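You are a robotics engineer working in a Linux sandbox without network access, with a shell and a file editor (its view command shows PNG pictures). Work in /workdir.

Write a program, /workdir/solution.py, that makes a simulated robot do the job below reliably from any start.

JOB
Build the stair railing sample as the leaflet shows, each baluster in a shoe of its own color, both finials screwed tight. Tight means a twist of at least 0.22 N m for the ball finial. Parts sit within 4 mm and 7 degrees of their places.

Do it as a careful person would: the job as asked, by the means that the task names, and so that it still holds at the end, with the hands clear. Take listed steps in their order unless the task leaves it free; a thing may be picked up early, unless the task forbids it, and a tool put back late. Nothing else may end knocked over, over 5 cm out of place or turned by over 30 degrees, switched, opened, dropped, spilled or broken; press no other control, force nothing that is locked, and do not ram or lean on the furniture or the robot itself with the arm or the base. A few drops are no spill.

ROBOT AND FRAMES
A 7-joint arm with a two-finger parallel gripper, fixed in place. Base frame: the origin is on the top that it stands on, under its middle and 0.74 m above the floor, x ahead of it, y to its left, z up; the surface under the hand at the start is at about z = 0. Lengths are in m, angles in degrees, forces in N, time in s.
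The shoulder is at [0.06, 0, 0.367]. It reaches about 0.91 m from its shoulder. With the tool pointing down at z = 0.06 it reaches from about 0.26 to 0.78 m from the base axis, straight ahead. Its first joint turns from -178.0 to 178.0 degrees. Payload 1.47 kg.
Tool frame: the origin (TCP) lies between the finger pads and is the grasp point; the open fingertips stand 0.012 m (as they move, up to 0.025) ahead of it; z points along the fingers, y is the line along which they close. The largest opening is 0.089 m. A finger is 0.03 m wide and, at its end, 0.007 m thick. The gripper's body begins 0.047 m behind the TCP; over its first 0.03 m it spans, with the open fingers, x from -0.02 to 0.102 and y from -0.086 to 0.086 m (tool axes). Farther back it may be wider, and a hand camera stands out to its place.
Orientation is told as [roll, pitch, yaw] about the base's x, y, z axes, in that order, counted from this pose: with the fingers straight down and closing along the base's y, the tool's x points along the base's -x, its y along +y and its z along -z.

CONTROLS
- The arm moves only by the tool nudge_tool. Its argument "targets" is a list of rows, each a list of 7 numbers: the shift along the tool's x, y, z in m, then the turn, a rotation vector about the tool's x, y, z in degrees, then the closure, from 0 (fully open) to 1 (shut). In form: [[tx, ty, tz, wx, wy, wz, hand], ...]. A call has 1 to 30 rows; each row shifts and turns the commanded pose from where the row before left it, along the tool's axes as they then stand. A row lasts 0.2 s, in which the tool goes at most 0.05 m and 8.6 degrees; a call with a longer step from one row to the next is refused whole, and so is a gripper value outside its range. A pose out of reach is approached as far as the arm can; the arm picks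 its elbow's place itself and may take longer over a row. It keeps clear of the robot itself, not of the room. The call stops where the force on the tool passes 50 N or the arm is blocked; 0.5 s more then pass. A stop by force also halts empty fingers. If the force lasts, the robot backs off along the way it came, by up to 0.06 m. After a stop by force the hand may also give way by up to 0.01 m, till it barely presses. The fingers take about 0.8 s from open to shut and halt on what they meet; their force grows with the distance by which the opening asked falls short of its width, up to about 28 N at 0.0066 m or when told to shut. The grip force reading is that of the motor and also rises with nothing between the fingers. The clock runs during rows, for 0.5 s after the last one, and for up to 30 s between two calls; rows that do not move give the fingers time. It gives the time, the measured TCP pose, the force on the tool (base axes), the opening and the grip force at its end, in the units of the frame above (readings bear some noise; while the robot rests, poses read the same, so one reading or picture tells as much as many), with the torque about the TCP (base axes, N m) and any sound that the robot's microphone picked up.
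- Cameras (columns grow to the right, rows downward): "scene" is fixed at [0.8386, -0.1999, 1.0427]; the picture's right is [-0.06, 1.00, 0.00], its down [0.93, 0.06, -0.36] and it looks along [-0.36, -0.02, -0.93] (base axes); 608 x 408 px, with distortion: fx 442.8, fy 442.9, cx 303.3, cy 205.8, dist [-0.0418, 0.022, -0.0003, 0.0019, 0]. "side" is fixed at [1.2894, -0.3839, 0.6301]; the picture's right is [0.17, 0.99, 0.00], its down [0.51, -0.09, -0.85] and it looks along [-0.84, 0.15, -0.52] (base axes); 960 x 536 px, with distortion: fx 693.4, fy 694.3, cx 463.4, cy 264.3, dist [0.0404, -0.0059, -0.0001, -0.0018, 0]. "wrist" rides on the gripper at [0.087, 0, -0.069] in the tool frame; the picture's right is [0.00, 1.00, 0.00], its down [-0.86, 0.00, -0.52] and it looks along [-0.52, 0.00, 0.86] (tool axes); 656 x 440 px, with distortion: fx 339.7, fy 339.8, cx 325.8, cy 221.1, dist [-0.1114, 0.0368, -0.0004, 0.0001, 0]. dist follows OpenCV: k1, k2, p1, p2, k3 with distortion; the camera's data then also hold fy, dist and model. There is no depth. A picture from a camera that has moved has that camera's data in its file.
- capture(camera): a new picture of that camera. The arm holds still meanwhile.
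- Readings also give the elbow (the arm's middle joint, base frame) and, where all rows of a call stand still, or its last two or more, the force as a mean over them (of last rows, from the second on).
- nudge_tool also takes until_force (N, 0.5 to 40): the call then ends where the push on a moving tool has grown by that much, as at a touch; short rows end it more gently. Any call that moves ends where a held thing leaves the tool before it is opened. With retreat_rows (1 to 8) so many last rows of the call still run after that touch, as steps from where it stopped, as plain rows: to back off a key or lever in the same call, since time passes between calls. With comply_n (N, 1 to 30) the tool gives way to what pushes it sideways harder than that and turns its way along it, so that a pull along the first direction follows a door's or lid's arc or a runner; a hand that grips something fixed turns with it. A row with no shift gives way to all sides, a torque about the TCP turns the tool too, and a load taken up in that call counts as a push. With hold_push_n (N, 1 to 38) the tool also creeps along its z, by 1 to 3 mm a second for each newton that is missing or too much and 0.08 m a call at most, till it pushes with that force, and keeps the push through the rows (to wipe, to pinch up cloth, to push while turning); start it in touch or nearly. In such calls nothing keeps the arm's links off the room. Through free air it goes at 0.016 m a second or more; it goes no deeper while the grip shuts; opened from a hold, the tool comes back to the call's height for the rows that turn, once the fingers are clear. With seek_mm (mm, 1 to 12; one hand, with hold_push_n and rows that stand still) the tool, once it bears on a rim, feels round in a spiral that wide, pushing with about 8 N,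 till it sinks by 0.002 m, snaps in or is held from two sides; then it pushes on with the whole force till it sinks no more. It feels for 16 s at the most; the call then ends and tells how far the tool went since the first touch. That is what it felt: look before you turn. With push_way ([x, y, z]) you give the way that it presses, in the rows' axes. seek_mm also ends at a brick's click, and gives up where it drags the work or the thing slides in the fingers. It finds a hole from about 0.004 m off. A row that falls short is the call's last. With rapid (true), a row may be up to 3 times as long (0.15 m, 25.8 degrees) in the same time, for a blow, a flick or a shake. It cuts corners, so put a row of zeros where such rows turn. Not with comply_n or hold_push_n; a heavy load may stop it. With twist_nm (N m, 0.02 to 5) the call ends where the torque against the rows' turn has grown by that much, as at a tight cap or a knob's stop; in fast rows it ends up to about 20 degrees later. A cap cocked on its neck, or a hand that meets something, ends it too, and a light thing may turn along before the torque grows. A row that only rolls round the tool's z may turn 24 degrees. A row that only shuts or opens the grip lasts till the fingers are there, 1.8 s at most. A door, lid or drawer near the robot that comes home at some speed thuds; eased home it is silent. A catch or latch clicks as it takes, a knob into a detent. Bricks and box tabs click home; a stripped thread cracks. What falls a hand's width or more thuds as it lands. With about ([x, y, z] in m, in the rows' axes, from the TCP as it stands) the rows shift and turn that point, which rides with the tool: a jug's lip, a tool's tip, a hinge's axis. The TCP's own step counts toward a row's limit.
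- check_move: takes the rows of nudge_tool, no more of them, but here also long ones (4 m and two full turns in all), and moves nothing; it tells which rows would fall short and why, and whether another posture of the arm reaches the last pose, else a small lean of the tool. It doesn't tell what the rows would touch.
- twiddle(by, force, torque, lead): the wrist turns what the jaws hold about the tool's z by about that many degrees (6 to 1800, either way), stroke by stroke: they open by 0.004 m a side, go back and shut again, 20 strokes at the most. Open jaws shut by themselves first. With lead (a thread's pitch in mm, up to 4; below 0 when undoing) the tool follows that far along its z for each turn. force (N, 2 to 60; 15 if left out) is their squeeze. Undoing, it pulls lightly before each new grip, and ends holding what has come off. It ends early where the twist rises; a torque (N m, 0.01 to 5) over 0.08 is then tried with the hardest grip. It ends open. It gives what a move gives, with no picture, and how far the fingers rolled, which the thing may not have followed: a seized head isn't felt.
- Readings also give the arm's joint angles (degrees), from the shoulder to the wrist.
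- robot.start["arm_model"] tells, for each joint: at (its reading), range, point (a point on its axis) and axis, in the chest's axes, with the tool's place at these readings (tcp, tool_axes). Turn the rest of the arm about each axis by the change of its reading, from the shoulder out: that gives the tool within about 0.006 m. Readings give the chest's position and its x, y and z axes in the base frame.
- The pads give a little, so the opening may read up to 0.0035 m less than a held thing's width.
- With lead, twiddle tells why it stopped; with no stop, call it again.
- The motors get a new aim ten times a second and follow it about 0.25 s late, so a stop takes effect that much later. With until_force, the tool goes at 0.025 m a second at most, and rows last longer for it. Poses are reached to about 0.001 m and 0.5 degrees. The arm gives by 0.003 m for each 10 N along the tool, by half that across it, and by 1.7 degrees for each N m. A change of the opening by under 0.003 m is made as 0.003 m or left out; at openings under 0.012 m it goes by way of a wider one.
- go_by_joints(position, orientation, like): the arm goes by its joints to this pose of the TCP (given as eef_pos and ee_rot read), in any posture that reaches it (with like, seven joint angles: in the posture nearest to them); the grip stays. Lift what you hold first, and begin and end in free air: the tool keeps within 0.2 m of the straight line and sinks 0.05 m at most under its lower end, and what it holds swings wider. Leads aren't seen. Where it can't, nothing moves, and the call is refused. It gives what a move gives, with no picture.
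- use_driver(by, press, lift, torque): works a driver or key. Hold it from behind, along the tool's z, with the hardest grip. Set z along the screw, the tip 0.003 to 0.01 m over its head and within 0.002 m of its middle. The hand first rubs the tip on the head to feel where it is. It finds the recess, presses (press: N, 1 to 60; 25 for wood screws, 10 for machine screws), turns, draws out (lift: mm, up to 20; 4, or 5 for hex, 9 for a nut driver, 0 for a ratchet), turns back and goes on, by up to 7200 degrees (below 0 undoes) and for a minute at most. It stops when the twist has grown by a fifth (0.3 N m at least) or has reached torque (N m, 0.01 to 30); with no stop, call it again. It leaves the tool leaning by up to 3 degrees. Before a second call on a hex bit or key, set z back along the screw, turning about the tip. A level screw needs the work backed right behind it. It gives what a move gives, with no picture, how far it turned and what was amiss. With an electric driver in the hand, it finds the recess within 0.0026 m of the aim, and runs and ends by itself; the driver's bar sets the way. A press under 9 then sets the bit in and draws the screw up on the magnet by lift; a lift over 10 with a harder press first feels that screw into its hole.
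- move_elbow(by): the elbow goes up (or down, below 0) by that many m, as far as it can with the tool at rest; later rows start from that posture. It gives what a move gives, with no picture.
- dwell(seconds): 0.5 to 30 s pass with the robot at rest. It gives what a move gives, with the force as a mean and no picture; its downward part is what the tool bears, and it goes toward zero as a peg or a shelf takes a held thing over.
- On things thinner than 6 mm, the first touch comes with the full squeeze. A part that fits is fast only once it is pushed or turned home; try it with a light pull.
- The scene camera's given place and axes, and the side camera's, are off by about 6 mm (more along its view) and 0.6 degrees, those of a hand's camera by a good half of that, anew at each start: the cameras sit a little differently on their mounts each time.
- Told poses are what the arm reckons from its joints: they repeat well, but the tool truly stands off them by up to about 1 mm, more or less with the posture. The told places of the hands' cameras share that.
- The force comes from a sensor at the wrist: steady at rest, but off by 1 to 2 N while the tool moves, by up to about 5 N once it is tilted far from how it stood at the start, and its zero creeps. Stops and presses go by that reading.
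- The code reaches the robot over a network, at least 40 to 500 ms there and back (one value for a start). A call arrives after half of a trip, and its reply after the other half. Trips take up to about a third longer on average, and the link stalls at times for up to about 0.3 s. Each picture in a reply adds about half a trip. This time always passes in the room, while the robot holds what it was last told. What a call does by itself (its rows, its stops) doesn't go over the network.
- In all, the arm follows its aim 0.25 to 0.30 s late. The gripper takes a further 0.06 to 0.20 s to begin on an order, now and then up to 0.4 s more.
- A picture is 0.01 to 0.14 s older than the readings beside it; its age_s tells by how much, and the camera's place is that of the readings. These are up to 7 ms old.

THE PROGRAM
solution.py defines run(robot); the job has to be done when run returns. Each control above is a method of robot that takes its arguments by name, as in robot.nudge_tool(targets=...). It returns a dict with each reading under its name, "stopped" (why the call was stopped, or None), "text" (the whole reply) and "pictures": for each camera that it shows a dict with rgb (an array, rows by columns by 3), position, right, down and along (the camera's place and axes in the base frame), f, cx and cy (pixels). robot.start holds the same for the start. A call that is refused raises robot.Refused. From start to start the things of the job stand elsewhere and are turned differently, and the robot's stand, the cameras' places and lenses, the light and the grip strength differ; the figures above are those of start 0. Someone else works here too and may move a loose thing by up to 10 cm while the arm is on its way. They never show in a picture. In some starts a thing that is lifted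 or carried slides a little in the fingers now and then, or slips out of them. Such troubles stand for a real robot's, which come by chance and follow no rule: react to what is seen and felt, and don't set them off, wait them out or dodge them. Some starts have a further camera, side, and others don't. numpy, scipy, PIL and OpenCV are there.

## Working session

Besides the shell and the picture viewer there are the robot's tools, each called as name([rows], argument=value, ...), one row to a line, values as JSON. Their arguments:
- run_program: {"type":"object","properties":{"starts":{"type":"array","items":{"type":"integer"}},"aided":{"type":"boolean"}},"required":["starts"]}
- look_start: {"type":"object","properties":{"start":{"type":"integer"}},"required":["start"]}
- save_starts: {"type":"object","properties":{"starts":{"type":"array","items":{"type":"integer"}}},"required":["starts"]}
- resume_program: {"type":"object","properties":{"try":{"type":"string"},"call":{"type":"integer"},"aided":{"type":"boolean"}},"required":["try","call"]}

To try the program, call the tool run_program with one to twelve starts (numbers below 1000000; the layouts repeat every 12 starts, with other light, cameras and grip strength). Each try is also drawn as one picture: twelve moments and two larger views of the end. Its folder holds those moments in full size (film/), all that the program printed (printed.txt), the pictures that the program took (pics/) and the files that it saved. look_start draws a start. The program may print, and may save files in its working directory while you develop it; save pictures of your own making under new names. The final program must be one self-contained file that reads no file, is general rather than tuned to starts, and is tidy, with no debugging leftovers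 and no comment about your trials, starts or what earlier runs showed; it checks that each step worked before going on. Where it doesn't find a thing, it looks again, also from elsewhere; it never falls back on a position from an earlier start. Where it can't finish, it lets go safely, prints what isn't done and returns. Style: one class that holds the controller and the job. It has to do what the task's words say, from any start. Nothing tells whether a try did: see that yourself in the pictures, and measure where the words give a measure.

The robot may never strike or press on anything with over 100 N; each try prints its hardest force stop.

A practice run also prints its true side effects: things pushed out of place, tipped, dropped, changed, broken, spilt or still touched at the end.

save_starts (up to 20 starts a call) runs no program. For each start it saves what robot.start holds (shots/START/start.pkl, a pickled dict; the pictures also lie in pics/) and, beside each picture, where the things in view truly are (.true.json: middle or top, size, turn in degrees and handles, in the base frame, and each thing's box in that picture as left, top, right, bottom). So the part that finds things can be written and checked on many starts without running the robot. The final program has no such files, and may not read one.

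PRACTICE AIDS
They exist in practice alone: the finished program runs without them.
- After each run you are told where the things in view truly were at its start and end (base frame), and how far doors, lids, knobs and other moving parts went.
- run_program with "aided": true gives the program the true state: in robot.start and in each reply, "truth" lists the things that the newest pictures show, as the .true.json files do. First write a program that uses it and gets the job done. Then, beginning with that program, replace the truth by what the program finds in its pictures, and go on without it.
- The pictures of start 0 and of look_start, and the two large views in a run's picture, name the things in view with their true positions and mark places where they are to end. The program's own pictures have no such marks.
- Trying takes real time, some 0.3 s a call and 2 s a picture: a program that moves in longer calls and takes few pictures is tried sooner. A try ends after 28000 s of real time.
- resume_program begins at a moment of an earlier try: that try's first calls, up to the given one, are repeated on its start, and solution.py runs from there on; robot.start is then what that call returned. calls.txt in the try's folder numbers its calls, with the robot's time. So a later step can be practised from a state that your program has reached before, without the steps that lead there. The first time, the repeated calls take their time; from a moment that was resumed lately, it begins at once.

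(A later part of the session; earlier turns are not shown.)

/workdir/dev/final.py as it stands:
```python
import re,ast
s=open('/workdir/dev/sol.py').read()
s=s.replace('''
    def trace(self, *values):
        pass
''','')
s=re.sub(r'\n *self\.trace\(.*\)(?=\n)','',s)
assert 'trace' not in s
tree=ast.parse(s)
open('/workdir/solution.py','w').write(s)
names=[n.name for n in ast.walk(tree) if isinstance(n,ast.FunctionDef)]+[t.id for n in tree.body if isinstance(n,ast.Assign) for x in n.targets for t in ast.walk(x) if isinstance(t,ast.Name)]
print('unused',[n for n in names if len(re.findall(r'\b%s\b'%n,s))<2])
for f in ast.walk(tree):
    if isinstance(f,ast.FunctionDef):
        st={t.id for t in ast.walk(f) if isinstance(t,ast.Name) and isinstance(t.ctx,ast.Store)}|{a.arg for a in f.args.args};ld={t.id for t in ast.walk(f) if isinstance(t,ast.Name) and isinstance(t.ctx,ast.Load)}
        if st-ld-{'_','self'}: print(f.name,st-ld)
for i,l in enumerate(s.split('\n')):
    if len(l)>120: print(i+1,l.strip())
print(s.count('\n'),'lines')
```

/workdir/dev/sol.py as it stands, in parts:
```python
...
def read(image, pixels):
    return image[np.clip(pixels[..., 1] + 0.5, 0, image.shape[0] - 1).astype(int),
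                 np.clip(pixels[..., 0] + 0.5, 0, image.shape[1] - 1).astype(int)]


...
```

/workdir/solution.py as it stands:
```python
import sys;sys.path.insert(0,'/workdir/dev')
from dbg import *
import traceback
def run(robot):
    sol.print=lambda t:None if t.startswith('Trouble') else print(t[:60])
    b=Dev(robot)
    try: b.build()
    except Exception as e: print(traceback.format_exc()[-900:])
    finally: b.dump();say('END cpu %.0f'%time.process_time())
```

```bash
cd /workdir/dev; cat parts/80_job.py parts/99_run.py
```

```text
    # ------------------------------------------------------------ the job

    def unbuilt(self):
        return [name for name in PLACES if name not in self.placed]

    def pair_finials(self):
        """The finials are alike. The one farther back is kept for the second post, which the arm cannot get around."""
        tread = self.things["tread"]
        frames = sorted((self.things[name] for name in FINIALS), key=lambda frame: (inv(tread) @ frame)[1, 3])
        self.things.update(zip(FINIALS, frames))

    def fetch(self, name):
        """Takes a part so that it can be put in its place, after making it ready for as long as that helps."""
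        (grips, costs, families), place = GRIPS[kind_of(name)], self.things["tread"] @ PLACES[name]
        putting, before = (costs + self.rate(name, variants(name, place), grips, families, False)).min(), np.inf
        for attempt in range(7):
            cost, grip, posture, steady = self.choose_grip(name, GRIPS[kind_of(name)], place)
            easy = cost < max(EASY, putting + EASY / 2)
            if easy and steady or before - 1 < cost < np.inf or attempt == 6:
                break
            staged = name in SMALL and attempt < 3 and self.stage(name, steadily=True)
            if not staged and (easy or not self.make_ready(name)):
                break
            before = cost
        if np.isinf(cost):
            self.lose(name, self.things[name][:3, 3])
            raise RuntimeError(f"there is no grip on the {name}")
        self.take(name, grip, posture)

    def make_ready(self, name):
        """Moves a part to where it is easier to take. Tells whether there was a way to."""
        on_rest = inv(self.things["rest"] @ shift(z=0.018))
        lying = [bar for bar in BARS if (np.abs(on_rest @ self.things[bar])[:3, 3] < [0.1, 0.04, 0.004]).all()]
        if name in lying:
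            return self.draw_near("rest", lying)
        return self.move_aside(name) or self.pull_out(name) or self.free_up(name)

    def move_aside(self, name):
        return self.stage(name) or name == "rail" and self.draw_near(name, [name])

    def free_up(self, name):
        """Moves a loose part away that hems this one in, and finds it anew. Tells whether there was a way to."""
        frame = self.things[name]
        for part in self.parts_near(thing_spheres(kind_of(name), frame), 0.015):
            if part != name and self.move_aside(part):
                self.lose(name, frame[:3, 3])
                self.find(name, fallen=True)
                return True
        return False

    def is_begun(self, name):
        """Whether a part has been left on or in its place."""
        if name not in self.things:
            return False
        offsets = inv(self.things["tread"] @ PLACES[name]) @ variants(name, self.things[name])
        return any(np.less(gap(offset, shift(z=max(offset[2, 3], 0))), [0.004, 10]).all() for offset in offsets)

    def grasp_anew(self, name):
        """Takes hold of a part that has been left on or in its place, without lifting it."""
        grips, costs, _ = GRIPS[kind_of(name)]
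        frames = variants(name, self.things[name])
        for grip in grips[np.argsort(costs + self.tightness(name, frames, grips, False).min(0))[:40]]:
            way, starts, strain = self.options(name, frames, grip, False)
            if len(way) and fitting(name, grip[None])[0]:
                best = np.argmin(strain)
                return self.grasp(name, SYMMETRIES[kind_of(name)][way[best]] @ grip, starts[best])
        raise RuntimeError(f"there is no grip on the {name}")

    def hoist(self):
        """Lifts the held finial to above its stud, after carrying it low to as far from the table's edge as can be."""
        name, grip, load, table = self.held, inv(self.hold), self.load(), self.things["table"]
        place = self.things["tread"] @ PLACES[name]
        _, tops, strain = self.options(name, variants(name, place), grip, False)
        angles, distances = grid(np.arange(0, 360, 20), [0.11, 0.14]).T
        spots = shift(*place[:2, 3], 0.008) @ turn(2, angles) @ shift(distances)
        inland = np.minimum(from_edge(table, spots[:, :3, 3]), 0.26)
        order = np.argsort(0.1 * norm(spots[:, :3, 3] - self.tool[:3, 3], axis=1) - inland)
        for spot, distance in zip(spots[order], inland[order]) if len(tops) else ():
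            _, feet, costs = self.options(name, variants(name, spot), grip, False)
            onward = strain + sway(feet[:, None], tops)
            for k in np.argsort(costs + sway(self.joints, feet) + onward.min(1))[:40:10]:
                stops = clear_way(feet[k], tops[np.argmin(onward[k])], self.things, load, name)
                if (stops and from_edge(table, forward(np.array(stops))[0][:, :3, 3]).min() > distance - 0.015
                        and clear_way(self.joints, feet[k], self.things, load, name)):
                    return self.go(feet[k]) and self.go(stops[-1])
        return False

    def line_up(self):
        """Brings the held part to just above its place."""
        name = self.held
        if name in BARS and self.opening > BAR_WIDTH + 0.0021:
            raise RuntimeError(f"the {name} is held by its corners")
        if name in FINIALS and self.tool[2, 3] < POST_TOP:
            self.hoist()
        place = inv(self.things["tread"]) @ self.bring(self.things["tread"] @ PLACES[name])
        if name in FINIALS and self.tool[2, 2] > -np.cos(np.radians(7)):
            raise RuntimeError(f"the {name} is held askew")
        self.confirm("tread")
        self.settle(shift(z=SEATS[kind_of(name)][0]) @ self.things["tread"] @ place @ inv(self.hold))

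    def seat(self):
        """Lowers the held part into its place, feeling for that where it stops short. Returns the height left."""
        name = self.held
        height = self.tool[2, 3] - (self.tool @ self.hold)[2, 3] + PLACES[name][2, 3]
        self.lower(height, 5)
        before, seeks = np.inf, [] if name in BARS else [4, 6, 4]
        while not self.slipped():
            short = self.tool[2, 3] - height
            self.trace("short", short * 1e3)
            if short < SEATS[kind_of(name)][1]:
                return short
            if short < before - 0.001:
                self.press(8, 6)
            elif seeks:
                self.press(8, 2, seek_mm=seeks.pop())
            else:
                break
            before = short
        raise RuntimeError(f"the {name} did not go into its place")

    def twiddle(self, degrees):
        """Turns the finial between the fingers. Returns how far down its thread that took it, and why it ended."""
        reply = self.robot.twiddle(by=degrees, force=15, torque=TIGHT, lead=float(np.sign(degrees) * 1000 * LEAD))
        stopped = self.note(reply)
        self.closure = 1 - self.opening / FULL_OPENING
        return LEAD * reply["fingers rolled"] / 360, stopped or ""

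    def screw(self, height):
        """Turns the held finial down its stud by about this height, till it is tight."""
        name, self.held = self.held, None
        for _ in range(4):
            sunk, stopped = self.twiddle(1080)
            height -= sunk
            if stopped:
                break
        if "twist" in stopped and height > 0.003:
            self.twiddle(-360)
        self.held = name
        if "twist" not in stopped or height > 0.003:
            self.let_go(shift(z=max(height, 0)) @ self.things["tread"] @ PLACES[name])
            raise RuntimeError(f"the {name} is not screwed home yet")

    def verify(self, name):
        """Makes sure, if need be from several sides, that a part sits in its place."""
        views, sitting = [], False
        for attempt in range(5):
            target = "tread" if sitting else name
            views.append(self.look_at(target, self.things[target], views) if attempt else self.capture())
            tracked = self.confirm("tread")
            score, share, frame = self.refit(name, self.things[name], CLOSE_BY)
            distance, angle = gap(self.things[name], frame)
            self.trace("sits", name, score, share, untwist(inv(self.things[name]) @ frame))
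            sitting = sitting or score > SEEN and share > 0.3 and distance < 0.005 and angle < 7
            if sitting and (tracked or name in SHOES):
                break
        if not sitting:
            self.placed.remove(name)
            self.lose(name, self.things[name][:3, 3])
            raise RuntimeError(f"the {name} does not show in its place")

    def install(self, name):
        """One attempt to build a part in."""
        begun = self.is_begun(name)
        if begun:
            self.grasp_anew(name)
        elif not self.held:
            self.fetch(name)
        self.fetched = True
        if not begun:
            self.line_up()
        height = self.seat()
        if name in FINIALS:
            self.screw(height)
        self.placed.append(name)
        self.bumps, self.balks = [], []
        self.let_go(self.tool @ self.hold)
        self.verify(name)

    def get_clear(self):
        """Notes what has slipped out of the hand, and draws the hand out of a tight spot."""
        self.nudge([STILL] * 3)
        if self.slipped():
            self.lose_around(self.held, (self.tool @ self.hold)[:3, 3])
            self.held = None
        if not self.held and self.closure == 1:
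            self.set_opening(self.opening + PLAY)
        if clearance(self.tool, self.load(), solids_of(self.things)) < (0.01 if self.held else 0.03):
            way_out = shift(z=RISE[kind_of(self.held)]) @ self.tool if self.held else empty_path(self.tool)[-1]
            self.glide(way_out, pace=0.01)

    def put_aside(self):
        """Sets what is held down out of the way; if it is held too oddly for that, just as it hangs."""
        load = self.load()
        hanging = shift(z=(load[:, 2] + load[:, 3]).max() + 0.002) @ DOWN @ self.hold
        for targets in [*self.stages(self.held), self.free_places(self.held, hanging)]:
            try:
                return self.set_down(targets)
            except RuntimeError:
                if self.slipped():
                    raise
        self.set_down(targets, watching=False)

    def review(self):
        """Makes sure that the parts which are built in, but not yet held by others, still sit in their places."""
        covered_shoes = [shoe for shoe, bar in zip(SHOES, BARS) if bar in self.placed]
        for name in [] if "rail" in self.placed else self.placed[::-1]:
            if name not in covered_shoes:
                self.verify(name)

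    def recover(self, thoroughly):
        """Gets ready for another attempt after a step went wrong."""
        self.get_clear()
        for name in self.unbuilt()[:1]:
            if self.tread_start is not None and "tread" in self.things and name not in (*self.things, self.held):
                self.find_on_place(name)
        if self.held and (thoroughly or not self.fetched):
            self.put_aside()
        if self.placed and thoroughly:
            self.find_missing(fallen=True)
            self.review()

    def work(self):
        """Does all that is still to be done."""
        if self.tread_start is None:
            self.survey()
        self.find_missing(fallen=True)
        if not self.placed and not self.held:
            self.make_room()
        for name in self.unbuilt():
            if name == FINIALS[0] and not self.held:
                self.restore_rest()
                self.pair_finials()
            self.install(name)
        self.restore_rest()
        if self.rest_stops:
            raise RuntimeError("the rest cannot be slid back")
        self.look_at("tread", self.things["tread"])

    def give_up(self):
        """Sets down what is still held, draws the hand back and tells what is not done."""
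        try:
            self.get_clear()
            if self.held:
                self.put_aside()
        except (RuntimeError, self.robot.Refused):
            if self.held and not self.slipped():
                self.glide(shift(z=-self.tool[2, 3]) @ self.tool, pace=0.005, until_force=4)
                self.let_go(self.tool @ self.hold)
        undone = [f"the {name} is not built in" for name in self.unbuilt()]
        undone += ["the baluster rest is not back in its place"] if self.rest_stops else []
        print(f"Not done: {'; '.join(undone) or 'the last look at the railing'}.")

    def build(self):
        """Works till the job is done, or till it has gone wrong too often."""
        setbacks = []
        while setbacks.count(len(self.placed)) < 10:
            try:
                if setbacks:
                    self.recover(setbacks.count(len(self.placed)) % 2 == 0)
                self.work()
                return print("The railing is built.")
            except (RuntimeError, self.robot.Refused) as trouble:
                print(f"Trouble: {trouble}.")
                self.trace("TROUBLE", trouble)
                setbacks += [len(self.placed)] * (3 if "not to be found" in str(trouble) else 1)
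        self.give_up()

    def trace(self, *values):
        pass


def run(robot):
    RailingBuilder(robot).build()
```

```bash
cd /workdir/dev; export OMP_NUM_THREADS=1; (timeout 500 python3 k42.py 4 10 > o1.txt 2>&1 &) ; timeout 500 python3 k22.py 0 5 > o2.txt 2>&1; sleep 20; tail -30 o1.txt; tail -30 o2.txt; python3 final.py
```

```text
4  L0.53 z0.19 e0.19; |;  RRT L0.55 z0.28 e0.11;  L0.30 z0.10 e0.08; |;  L0.25 z0.10 e0.16; |;  L0.35 z0.10 e0.07; | 31
10  L0.25 z0.10 e0.08; |;  L0.41 z0.15 e0.10; |;  L0.48 z0.10 e0.12; |;  L0.07 z0.09 e0.08;  RRT L0.54 z0.29 e0.08; | 17
0 up L0.08 z0.03; up L0.38 z0.04; up L0.29 z0.22 e0.26; |; up L0.10 z0.03; up L0.32 z0.22 e0.28; | 11
5 lie L0.19 z0.02; up L0.14 z0.03; up L0.46 z0.07; up L0.29 z0.22 e0.27; |; lie L0.19 z0.02; up L0.14 z0.03; up L0.32 z0.21 e0.17; | 34
unused ['run', '__init__']
2157 lines
```

```bash
cd /workdir/dev; cp -r parts parts_041; python3 -c "import ast;ast.parse(open('/workdir/solution.py').read())"; head -30 /workdir/solution.py
```

```text
"""Builds the stair railing sample: shoes, balusters, handrail and finials, in the leaflet's order.

Everything is found by fitting the parts' known shapes to camera pictures. The arm's postures and
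ways are planned against a box model of what was found, and every step is checked by sight or touch.
"""
from types import SimpleNamespace

import cv2
import numpy as np
from numpy.linalg import inv, norm
from scipy.optimize import least_squares
from scipy.spatial.transform import Rotation


# ---------------------------------------------------------------- poses

EX, EZ = np.eye(3)[[0, 2]]


def pose(rotation=None, position=(0, 0, 0)):
    """4 x 4 pose, or a stack of them."""
    rotation = np.eye(3) if rotation is None else np.asarray(rotation)
    position = np.asarray(position, float)
    out = np.zeros(np.broadcast_shapes(rotation.shape[:-2], position.shape[:-1]) + (4, 4))
    out[..., :3, :3], out[..., :3, 3], out[..., 3, 3] = rotation, position, 1
    return out


def spin(axis, angle):
    """Rotation matrices about axis 0, 1 or 2 (radians)."""
```

run_program(starts=[90,91,92,93,94,95])

```text
start 90: the program ran to its end; ended at 1573 s after 784 calls; force stops 0; side effects: none; picture: runs/041_start90/film.png
truly, at the start (base frame, m): black baluster shoe middle [0.173, 0.105, 0.01], turned 140.0 degrees; black twisted baluster middle [0.632, -0.387, 0.018], turned 134.0 degrees; gold baluster shoe middle [0.434, 0.1, 0.01], turned 33.0 degrees; gold knuckle baluster middle [0.669, -0.425, 0.018], turned 134.0 degrees; silver baluster shoe middle [0.462, -0.017, 0.01], turned 3.0 degrees; silver twisted baluster middle [0.705, -0.462, 0.018], turned 134.0 degrees; copper baluster shoe middle [0.523, 0.026, 0.01], turned 62.0 degrees; copper knuckle baluster middle [0.596, -0.35, 0.018], turned 134.0 degrees; oak handrail middle [0.401, -0.243, 0.014], turned -40.0 degrees; ball finial middle [0.313, 0.043, 0.018], turned -146.0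 degrees; ball finial middle [0.4, 0.156, 0.018], turned -143.0 degrees; stair tread middle [0.442, -0.153, 0.098], turned 139.0 degrees
truly, at the end (base frame, m): 
Trouble: the fingers did not close on the copper shoe.
The railing is built.

start 91: the program ran to its end; ended at 2023 s after 1432 calls; force stops 5, the hardest at 63 N; side effects: none; picture: runs/041_start91/film.png
truly, at the start (base frame, m): black baluster shoe middle [0.24, 0.14, 0.01], turned 10.0 degrees; black twisted baluster middle [0.617, -0.476, 0.018], turned 156.0 degrees; gold baluster shoe middle [0.307, -0.035, 0.01], turned 158.0 degrees; gold knuckle baluster middle [0.664, -0.497, 0.018], turned 156.0 degrees; silver baluster shoe middle [0.406, 0.013, 0.01], turned -26.0 degrees; silver twisted baluster middle [0.712, -0.519, 0.018], turned 156.0 degrees; copper baluster shoe middle [0.175, -0.073, 0.01], turned -97.0 degrees; copper knuckle baluster middle [0.569, -0.455, 0.018], turned 156.0 degrees; oak handrail middle [0.566, -0.198, 0.014], turned -43.0 degrees; ball finial middle [0.286, 0.047, 0.018], turned 169.0 degrees; ball finial middle [0.116, -0.215, 0.018], turned 89.0 degrees; stair tread middle [0.393, -0.258, 0.098], turned 135.0 degrees; railing leaflet middle [0.353, -0.623, 0.133], turned 135.0 degrees
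truly, at the end (base frame, m): black baluster shoe middle [0.451, -0.318, 0.037], turned 134.0 degrees; black twisted baluster middle [0.617, -0.476, 0.018], turned 156.0 degrees; gold baluster shoe middle [0.412, -0.278, 0.037], turned 135.0 degrees; gold knuckle baluster middle [0.664, -0.497, 0.018], turned 156.0 degrees; silver baluster shoe middle [0.374, -0.238, 0.037], turned -45.0 degrees; silver twisted baluster middle [0.712, -0.519, 0.018], turned 156.0 degrees; copper baluster shoe middle [0.41, -0.017, 0.01], turned 179.0 degrees; copper knuckle baluster middle [0.569, -0.455, 0.018], turned 156.0 degrees; oak handrail middle [0.531, -0.199, 0.014], turned -43.0 degrees; ball finial middle [0.286, 0.047, 0.018], turned 169.0 degrees; ball finial middle [0.116, -0.215, 0.018], turned 89.0 degrees; stair tread middle [0.393, -0.258, 0.098], turned 135.0 degrees
Trouble: the arm was stopped on its way.
Trouble: the arm was stopped while lifting the copper shoe.
Trouble: the arm fell short.
Trouble: there is no grip on the copper shoe.
Trouble: the arm was stopped while lifting the copper shoe.
Trouble: the arm was stopped.
Trouble: the hand met something on its way to the copper shoe.
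Trouble: there is no grip on the copper shoe.
Trouble: the arm fell short.
Trouble: the arm was stopped.
Not done: the copper shoe is not built in; the black bar is not built in; the gold bar is not built in; the silver bar is not built in; the copper bar is not built in; the rail is not built in; the first finial is not built in; the second finial is not built in.

start 92: the program ran to its end; ended at 1926 s after 1116 calls; force stops 0; side effects: none; picture: runs/041_start92/film.png
truly, at the start (base frame, m): black baluster shoe middle [0.04, 0.3, 0.01], turned -37.0 degrees; black twisted baluster middle [0.733, 0.23, 0.018], turned 176.0 degrees; gold baluster shoe middle [0.294, 0.325, 0.01], turned 67.0 degrees; gold knuckle baluster middle [0.785, 0.227, 0.018], turned 176.0 degrees; silver baluster shoe middle [0.201, 0.198, 0.01], turned 8.0 degrees; silver twisted baluster middle [0.837, 0.224, 0.018], turned 176.0 degrees; copper baluster shoe middle [0.103, 0.281, 0.01], turned -107.0 degrees; copper knuckle baluster middle [0.682, 0.234, 0.018], turned 176.0 degrees; oak handrail middle [0.517, 0.349, 0.014], turned 2.0 degrees; ball finial middle [0.151, 0.182, 0.018], turned -79.0 degrees; ball finial middle [0.38, -0.041, 0.018], turned 104.0 degrees; stair tread middle [0.446, 0.159, 0.098], turned -174.0 degrees; railing leaflet middle [0.768, -0.108, 0.133], turned -170.0 degrees
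truly, at the end (base frame, m): black baluster shoe middle [0.529, 0.165, 0.037], turned 95.0 degrees; black twisted baluster middle [0.529, 0.165, 0.088], turned -174.0 degrees; gold baluster shoe middle [0.473, 0.159, 0.037], turned 6.0 degrees; gold knuckle baluster middle [0.473, 0.159, 0.088], turned 6.0 degrees; silver baluster shoe middle [0.418, 0.154, 0.037], turned 95.0 degrees; silver twisted baluster middle [0.418, 0.154, 0.088], turned -175.0 degrees; copper baluster shoe middle [0.361, 0.149, 0.037], turned -175.0 degrees; copper knuckle baluster middle [0.362, 0.149, 0.088], turned 5.0 degrees; oak handrail middle [0.445, 0.157, 0.17], turned 5.0 degrees; ball finial middle [0.587, 0.17, 0.208], turned 157.0 degrees; ball finial middle [0.304, 0.143, 0.208], turned -172.0 degrees; stair tread middle [0.445, 0.157, 0.098], turned -175.0 degrees
Trouble: there is no grip on the silver bar.
Trouble: the silver bar did not go into its place.
Trouble: the silver bar did not go into its place.
Trouble: the silver bar did not go into its place.
Trouble: the silver bar did not go into its place.
Trouble: the rest is not where it was.
Trouble: the arm was stopped on its way.
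The railing is built.

start 93: the program ran to its end; ended at 1384 s after 734 calls; force stops 0; side effects: none; picture: runs/041_start93/film.png
truly, at the start (base frame, m): black baluster shoe middle [0.345, -0.042, 0.01], turned 66.0 degrees; black twisted baluster middle [0.14, -0.666, 0.018], turned 92.0 degrees; gold baluster shoe middle [0.238, -0.116, 0.01], turned 42.0 degrees; gold knuckle baluster middle [0.141, -0.717, 0.018], turned 92.0 degrees; silver baluster shoe middle [0.327, -0.226, 0.01], turned 173.0 degrees; silver twisted baluster middle [0.143, -0.769, 0.018], turned 92.0 degrees; copper baluster shoe middle [0.387, -0.167, 0.01], turned -80.0 degrees; copper knuckle baluster middle [0.139, -0.614, 0.018], turned 92.0 degrees; oak handrail middle [0.401, -0.498, 0.014], turned -100.0 degrees; ball finial middle [0.041, -0.326, 0.018], turned 45.0 degrees; ball finial middle [0.18, 0.09, 0.018], turned 88.0 degrees
truly, at the end (base frame, m): 
Trouble: the arm fell short.
The railing is built.

start 94: the program ran to its end; ended at 2125 s after 1231 calls; force stops 0; side effects: none; picture: runs/041_start94/film.png
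truly, at the start (base frame, m): black baluster shoe middle [0.296, -0.251, 0.01], turned -6.0 degrees; black twisted baluster middle [-0.139, -0.448, 0.018], turned 12.0 degrees; gold baluster shoe middle [0.375, -0.049, 0.01], turned -101.0 degrees; gold knuckle baluster middle [-0.19, -0.459, 0.018], turned 12.0 degrees; silver baluster shoe middle [0.288, 0.078, 0.01], turned -78.0 degrees; silver twisted baluster middle [-0.241, -0.47, 0.018], turned 12.0 degrees; copper baluster shoe middle [0.379, -0.14, 0.01], turned -27.0 degrees; copper knuckle baluster middle [-0.089, -0.437, 0.018], turned 12.0 degrees; oak handrail middle [0.163, -0.291, 0.014], turned 51.0 degrees; ball finial middle [0.182, 0.061, 0.018], turned -90.0 degrees; ball finial middle [0.367, 0.055, 0.018], turned -147.0 degrees; stair tread middle [0.082, -0.181, 0.098], turned 49.0 degrees
truly, at the end (base frame, m): black baluster shoe middle [0.028, -0.25, 0.037], turned 31.0 degrees; black twisted baluster middle [0.029, -0.25, 0.088], turned -149.0 degrees; gold baluster shoe middle [0.076, -0.221, 0.037], turned -149.0 degrees; gold knuckle baluster middle [0.076, -0.221, 0.088], turned -149.0 degrees; silver baluster shoe middle [0.124, -0.191, 0.037], turned -149.0 degrees; silver twisted baluster middle [0.124, -0.192, 0.088], turned 31.0 degrees; copper baluster shoe middle [0.172, -0.162, 0.037], turned -149.0 degrees; copper knuckle baluster middle [0.172, -0.162, 0.088], turned -149.0 degrees; oak handrail middle [0.1, -0.206, 0.17], turned 31.0 degrees; ball finial middle [0.221, -0.132, 0.208], turned 12.0 degrees; ball finial middle [-0.021, -0.28, 0.208], turned 19.0 degrees; stair tread middle [0.1, -0.206, 0.098], turned 31.0 degrees; baluster rest middle [-0.165,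 -0.454, 0.006], turned 12.0 degrees
Trouble: the arm fell short.
Trouble: the arm fell short.
Trouble: the arm fell short.
Trouble: the arm fell short.
Trouble: the rail did not go into its place.
Trouble: the arm fell short.
Trouble: the tread is not where it was.
Trouble: the rail is not where it was.
The railing is built.

start 95: the program ran to its end; ended at 1578 s after 744 calls; force stops 0; side effects: none; picture: runs/041_start95/film.png
truly, at the start (base frame, m): black baluster shoe middle [-0.006, 0.261, 0.01], turned 25.0 degrees; black twisted baluster middle [0.744, 0.272, 0.018], turned 150.0 degrees; gold baluster shoe middle [0.207, 0.129, 0.01], turned 117.0 degrees; gold knuckle baluster middle [0.789, 0.246, 0.018], turned 150.0 degrees; silver baluster shoe middle [0.373, 0.411, 0.01], turned 59.0 degrees; silver twisted baluster middle [0.834, 0.221, 0.018], turned 150.0 degrees; copper baluster shoe middle [0.182, 0.297, 0.01], turned -117.0 degrees; copper knuckle baluster middle [0.699, 0.298, 0.018], turned 150.0 degrees; oak handrail middle [0.386, 0.349, 0.014], turned -175.0 degrees; ball finial middle [0.089, 0.373, 0.018], turned 151.0 degrees; ball finial middle [0.197, 0.229, 0.018], turned -105.0 degrees; stair tread middle [0.436, 0.205, 0.098], turned -175.0 degrees; baluster rest middle [0.766, 0.259, 0.006], turned 150.0 degrees; railing leaflet middle [0.686, -0.076, 0.133], turned -177.0 degrees
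truly, at the end (base frame, m): 
Trouble: the black shoe is not where it was.
The railing is built.
```

```bash
cd /workdir/dev; cat parts/60_control.py; cat wrap.py; cat cp.py; head -c 1500 ../runs/041_start91/calls.txt
```

```text
# ---------------------------------------------------------------- the controller and the job

SURE, SEEN, LIKELY = 1.2, 0.7, 0.45    # likenesses: beyond doubt, enough from close by, worth a closer look
EASY = 13                              # the cost up to which a grip is used as it is
TIGHT = 0.33                           # N m, well above the twist that the job asks for
ROOM = 0.0015                          # m, the least gap that a grip leaves to other things
WALL_MARGIN = 0.012                    # m, the wall behind the table is taken to be this much nearer than it shows
HEADROOM = 0.85                        # m, the hand stays below the room's cameras
STILL = np.zeros(6)
# For each kind: from how far above its place it is lowered by feel, and how far above it counts as seated.
SEATS = {"shoe": (0.006, 0.0013), "twisted": (0.041, 0.01), "knuckle": (0.041, 0.01), "rail": (0.043, 0.0025),
         "finial": (0.015, 0.0093)}
# For each kind: the ways in which it may be set down on the table, the best first.
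STAGES = {kind: [RESTING[kind][way][0] for way in ways] for kind, ways in (
    ("shoe", (0, 2)), ("twisted", (1,)), ("knuckle", (1,)), ("rail", (0, 4)), ("finial", (1, 0)))}


class RailingBuilder:
    """Keeps track of the things, drives the arm among them, and builds the railing step by step.

    A step that does not work raises RuntimeError; the job then gets clear, looks again and repeats it.
    """

    def __init__(self, robot):
        self.robot = robot
        self.rng = np.random.default_rng(0)
        self.things = {"stand": np.eye(4)}
        self.placed, self.rest_stops, self.tread_start = [], [], None
        self.held, self.hold, self.sighted, self.fetched = None, None, None, False
        self.views, self.cells, self.unseen = [], None, None
        self.bumps, self.balks, self.reserved = [], [], {}
        self.closure, self.width = 0.0, 0.0
        self.mount, self.mount_doubt, self.cast = np.eye(4), 0.005, None
        self.note(robot.start)
        self.view = self.wrist_view(robot.start["pictures"]["wrist"])
        self.eye = inv(self.tool) @ self.view.camera

    # ------------------------------------------------------------ moving

    def note(self, reply):
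        """Takes in the readings of a reply. Returns why the call was stopped, if it was."""
        self.opening, self.joints = reply["opening"], np.radians(reply["joint angles"])
        self.tool = pose(Rotation.from_euler("xyz", reply["ee_rot"], degrees=True).as_matrix() @ DOWN[:3, :3],
                         reply["eef_pos"])
        return reply["stopped"]

    def nudge(self, rows, **options):
        return self.note(self.robot.nudge_tool(
            targets=[[*map(float, row), float(self.closure)] for row in rows], **options))

    def glide(self, *targets, pace=0.02, **options):
        """Straight moves of the tool through these poses. Returns why the arm stopped, if it did."""
        rows, here = [], self.tool
        for target in targets:
            distance, angle = gap(here, target)
            count = int(max(distance / pace, angle / (250 * pace))) + 1
            frames = [blend(here, target, k / count) for k in range(count + 1)]
            rows += [untwist(inv(a) @ b) * [1, 1, 1, *[180 / np.pi] * 3] for a, b in zip(frames, frames[1:])]
            here = target
        rows += [] if options else [STILL]
        for start in range(0, len(rows), 30):
            stopped = self.nudge(rows[start:start + 30], **options)
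            if stopped:
                return stopped
        return None

    def settle(self, target):
        """Brings the tool to a pose nearby, as exactly as the arm can."""
        for share in (1, 0.7, 0.6):
            distance, angle = gap(self.tool, target)
            if (distance > 0.0005 or angle > 0.3) and self.glide(blend(self.tool, target, share), pace=0.015):
                raise RuntimeError("the arm was stopped")
        if gap(self.tool, target)[0] > 0.003:
            self.balks.append(self.joints)
            raise RuntimeError("the arm fell short")

    def press(self, force, rows, **options):
        """Lets the tool creep downwards till it pushes with this force."""
        self.nudge([STILL] * rows, hold_push_n=force, push_way=(-self.tool[2, :3]).tolist(), **options)

    def slipped(self):
        return self.held and self.opening < self.width - 0.007

    def set_opening(self, opening):
        closure = float(np.clip(1 - opening / FULL_OPENING, 0, 1))
        if abs(closure - self.closure) > 0.005:
            self.closure = closure
            self.nudge([STILL])

    def others(self, *names):
        return {name: frame for name, frame in self.things.items() if name not in names}

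    def load(self):
        """The spheres of the hand and of what it holds."""
        hand = hand_spheres(self.opening)
        return np.vstack([hand, thing_spheres(kind_of(self.held), self.hold)]) if self.held else hand

    def effort(self, joints, weight):
        """A cost for postures that are far away, or like those that the arm has balked at."""
        return weight * travel(joints, self.joints) + sum(2 * (travel(joints, balk) < 0.7) for balk in self.balks)

    def go(self, goal):
        """Goes to a posture, planning anew where the arm leaves the way. Tells whether it got there."""
        for _ in range(4):
            stops = clear_way(self.joints, goal, self.things, self.load(), self.held, self.rng)
            if not stops:
                break
            kept = all(self.swing(start, end) for start, end in zip([self.joints] + stops, stops))
            if kept or np.less(gap(self.tool, forward(goal)[0]), [0.01, 3]).all():
                self.nudge([STILL])
                return True
        self.balks.append(goal)
        return False

    def swing(self, start, end):
        """A straight joint move, in halves where it is too curved for one call. Tells whether the arm kept to it.

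        A part is carried slowly, since one that slipped out would roll on at the speed of the hand.
        """
        tools, span = forward(np.linspace(start, end, 5)[1:])[0], np.abs(end - start).max()
        angles = Rotation.from_matrix(tools[-1, :3, :3] @ DOWN[:3, :3].T).as_euler("xyz", degrees=True)
        if near_chord(start, end) and (span < 0.6 or not self.held):
            stopped = self.glide(*tools, pace=0.016) if self.held else None
            try:
                if not stopped and np.abs(self.joints - end).max() > (0.06 if self.held else 0.002):
                    stopped = self.note(self.robot.go_by_joints(
                        position=tools[-1, :3, 3].tolist(), orientation=angles.tolist(), like=np.degrees(end).tolist()))
            except self.robot.Refused:
                if span > 0.25 and not self.held:
                    return self.swing(start, (start + end) / 2) and self.swing((start + end) / 2, end)
                stopped = self.glide(tools[-1])
            if self.slipped() or stopped and "robot's body" not in stopped:
                raise RuntimeError("the arm was stopped on its way")
            return not stopped and np.abs(self.joints - end).max() < 0.5
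        return self.swing(start, (start + end) / 2) and self.swing((start + end) / 2, end)

    # ------------------------------------------------------------ seeing

    def hand_outline(self, margin):
        hand = hand_spheres(self.opening)
        return np.c_[carry(self.tool, hand[:, :3]), hand[:, 3] + margin]

    def wrist_view(self, picture):
        return make_view(picture, self.hand_outline(self.mount_doubt), self.mount, self.cast)

    def room_view(self, picture):
        links = forward(self.joints)[1]
        arm = [(*carry(links[int(link)], np.array([middle]))[0], radius) for link, *middle, radius in ARM]
        return make_view(picture, np.vstack([self.hand_outline(0.01), arm, thing_spheres("stand", np.eye(4))]))

    def capture(self):
        self.view = self.wrist_view(self.robot.capture(camera="wrist")["pictures"]["wrist"])
        return self.view

    def screens(self, *names):
        """The solids that may hide these things."""
        things = self.others("table", *names)
        if self.held in names:
            side = shift(0, self.width / 2, fingertip(self.opening))
            things.update({"left finger": self.tool @ side, "right finger": self.tool @ turn(2, 180) @ side})
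        elif self.held:
            things[self.held] = self.tool @ self.hold
        return solids_of(things)

    def in_sight(self, cameras, points, solids):
        """Which points each of these places of the hand camera would show."""
        frame = cv2.erode(self.view.open, np.ones((41, 41), np.uint8))
        sight = points - cameras[:, None, :3, 3]
        pixels = project(self.view, carry(inv(cameras), points), np.eye(4))
        return ((read(frame, pixels) > 0) & (dot(sight, sight) < 0.56 ** 2) & (unit(sight)[..., 2] < -0.55)
                & ~hidden(cameras[:, None, :3, 3], points, solids))

    def look(self, points, weights, distance, names=(), unlike=(), normals=None):
        """Takes a picture from a place nearby that shows the most of these points, unlike earlier views."""
        count = 500
        targets = points[self.rng.choice(len(points), count, p=weights / weights.sum())]
        if np.ptp(points, axis=0).max() < distance:
            targets[:] = np.average(points, 0, weights)
        azimuth, roll = self.rng.uniform(0, 360, (2, count))
        cameras = (pose(None, targets) @ turn(2, azimuth) @ turn(1, 180 - self.rng.uniform(0, 50, count))
                   @ turn(2, roll) @ turn(0, -6) @ shift(z=-distance * self.rng.uniform(0.9, 1.3, count)))
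        tools = cameras @ inv(self.eye)
        free = clearance(tools, self.load(), solids_of(self.things)) > 0.025
        cameras, tools = cameras[free], tools[free]
        facing = 1 if normals is None else np.abs(dot(unit(cameras[:, None, :3, 3] - points), normals))
        shown = facing * self.in_sight(cameras, points, self.screens(*names)) @ weights
        cost = 12 * (1 - shown / shown.max(initial=1e-9))
        for view in unlike:
            cost += 2 * np.maximum(np.einsum("nij,ij->n", cameras[:, :3, :3], view.camera[:3, :3]) - 1, 0)
        for batch in np.array_split(np.argsort(cost), 4):
            index, joints, strain = ways(tools[batch, None], self.things, self.load(), 100)
            total = cost[batch[index]] + strain ** 2 / 2 + self.effort(joints, 1.5)
            if len(index) and self.go(joints[np.argmin(total)]):
                break
        return self.capture()

    def look_at(self, name, frame, unlike=()):
        faces = SHAPES[kind_of(name)].faces[:40]
        points, normals = carry(frame, faces[:, 0]), faces[:, 1] @ frame[:3, :3].T
        distance = max(0.2, 1.1 * norm(np.ptp(points, axis=0)))
        return self.look(points, np.ones(40), distance, [name], unlike, normals if name in (*BARS, "rail") else None)

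    def refit(self, name, frame, slack):
        """Fits a thing to the latest picture. Returns its agreement, its share in view and its pose."""
        solids = self.screens(name)
        frame = fit([self.view], name, frame, middle_of(name, frame), slack, solids, reaches=(7, 4, 3, 2, 1.5, 1.5))[0]
        return *match([self.view], name, frame, solids)[:2], frame

    def set_frame(self, name, frame):
        """Notes where a thing is; the parts that are built in follow the tread."""
        self.things[name] = frame
        if "tread" in self.things:
            self.things.update({part: self.things["tread"] @ PLACES[part] for part in self.placed})
import sys;sys.path.insert(0,'/workdir/dev')
from dbg import *
import traceback
def run(robot):
    sol.print=lambda t:None if t.startswith('Trouble') else print(t[:60])
    b=Dev(robot)
    try: b.build()
    except Exception as e: print(traceback.format_exc()[-900:])
    finally: b.dump();say('END cpu %.0f'%time.process_time())
import sys
from w import run_nums
# cp.py RUN from to : calls with picture numbers
run=sys.argv[1];nums=iter(run_nums(run)[1:]);out=[]
for l in open(f'/workdir/runs/{run}/calls.txt'):
    w=l.split()
    if not w[0].isdigit(): continue
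    t='%s:%s'%(w[0],w[3][0]) if w[3]!='capture' else '%s:[%d]@%.0f'%(w[0],next(nums),float(w[1]))
    if int(sys.argv[2])<=int(w[0])<=int(sys.argv[3]): out.append(t)
print(' '.join(out))
1 2.1 s go_by_joints
2 3.0 s nudge_tool
3 3.2 s capture
4 4.9 s go_by_joints
5 5.8 s nudge_tool
6 5.9 s capture
7 7.6 s go_by_joints
8 8.5 s nudge_tool
9 8.6 s capture
10 12.8 s go_by_joints
11 13.7 s nudge_tool
12 13.8 s capture
13 15.9 s go_by_joints
14 16.8 s nudge_tool
15 17.0 s capture
16 19.3 s go_by_joints
17 20.2 s nudge_tool
18 20.3 s capture
19 22.6 s go_by_joints
20 24.7 s go_by_joints
21 26.7 s go_by_joints
22 28.8 s go_by_joints
23 29.7 s nudge_tool
24 29.8 s capture
25 33.6 s go_by_joints
26 35.8 s go_by_joints
27 36.7 s nudge_tool
28 36.8 s capture
29 38.5 s go_by_joints
30 40.7 s go_by_joints
31 41.8 s nudge_tool
32 41.9 s capture
33 63.8 s go_by_joints
34 64.9 s nudge_tool
35 65.0 s capture
36 68.1 s go_by_joints
37 70.0 s go_by_joints
38 70.8 s nudge_tool
39 71.0 s capture
40 76.7 s go_by_joints
41 79.0 s go_by_joints
42 80.7 s nudge_tool
43 80.8 s capture
44 112.3 s nudge_tool
45 114.9 s go_by_joints
46 116.7 s go_by_joints
47 118.7 s go_by_joints
48 119.6 s nudge_tool
49 120.7 s nudge_tool
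50 120.8 s capture
51 122.4 s nudge_tool
52 123.5 s nudge_tool
53 124.6 s nudge_tool
54 126.3 s nudge_tool
55 127.2 s nudge_tool
56 128.4 s nudge_tool
57 128.6 s capture
58 131.4 s nudge_tool
59 131.5 s capture
60 133.8 s nudge_tool
61 134.8 s go_by_joints
62 136.5 s nudge_tool
63 138.2 s nudge_tool
64 139.2 s go_by_joints
65 140.9 s nudge_tool
66 141.9 s go_by_joints
67 143.6 s nudge_tool
68 145.3 s nudge_tool
69 146.3 s go_by_joints
70 148.0 s nudge_tool
71 149.7 s nud
```

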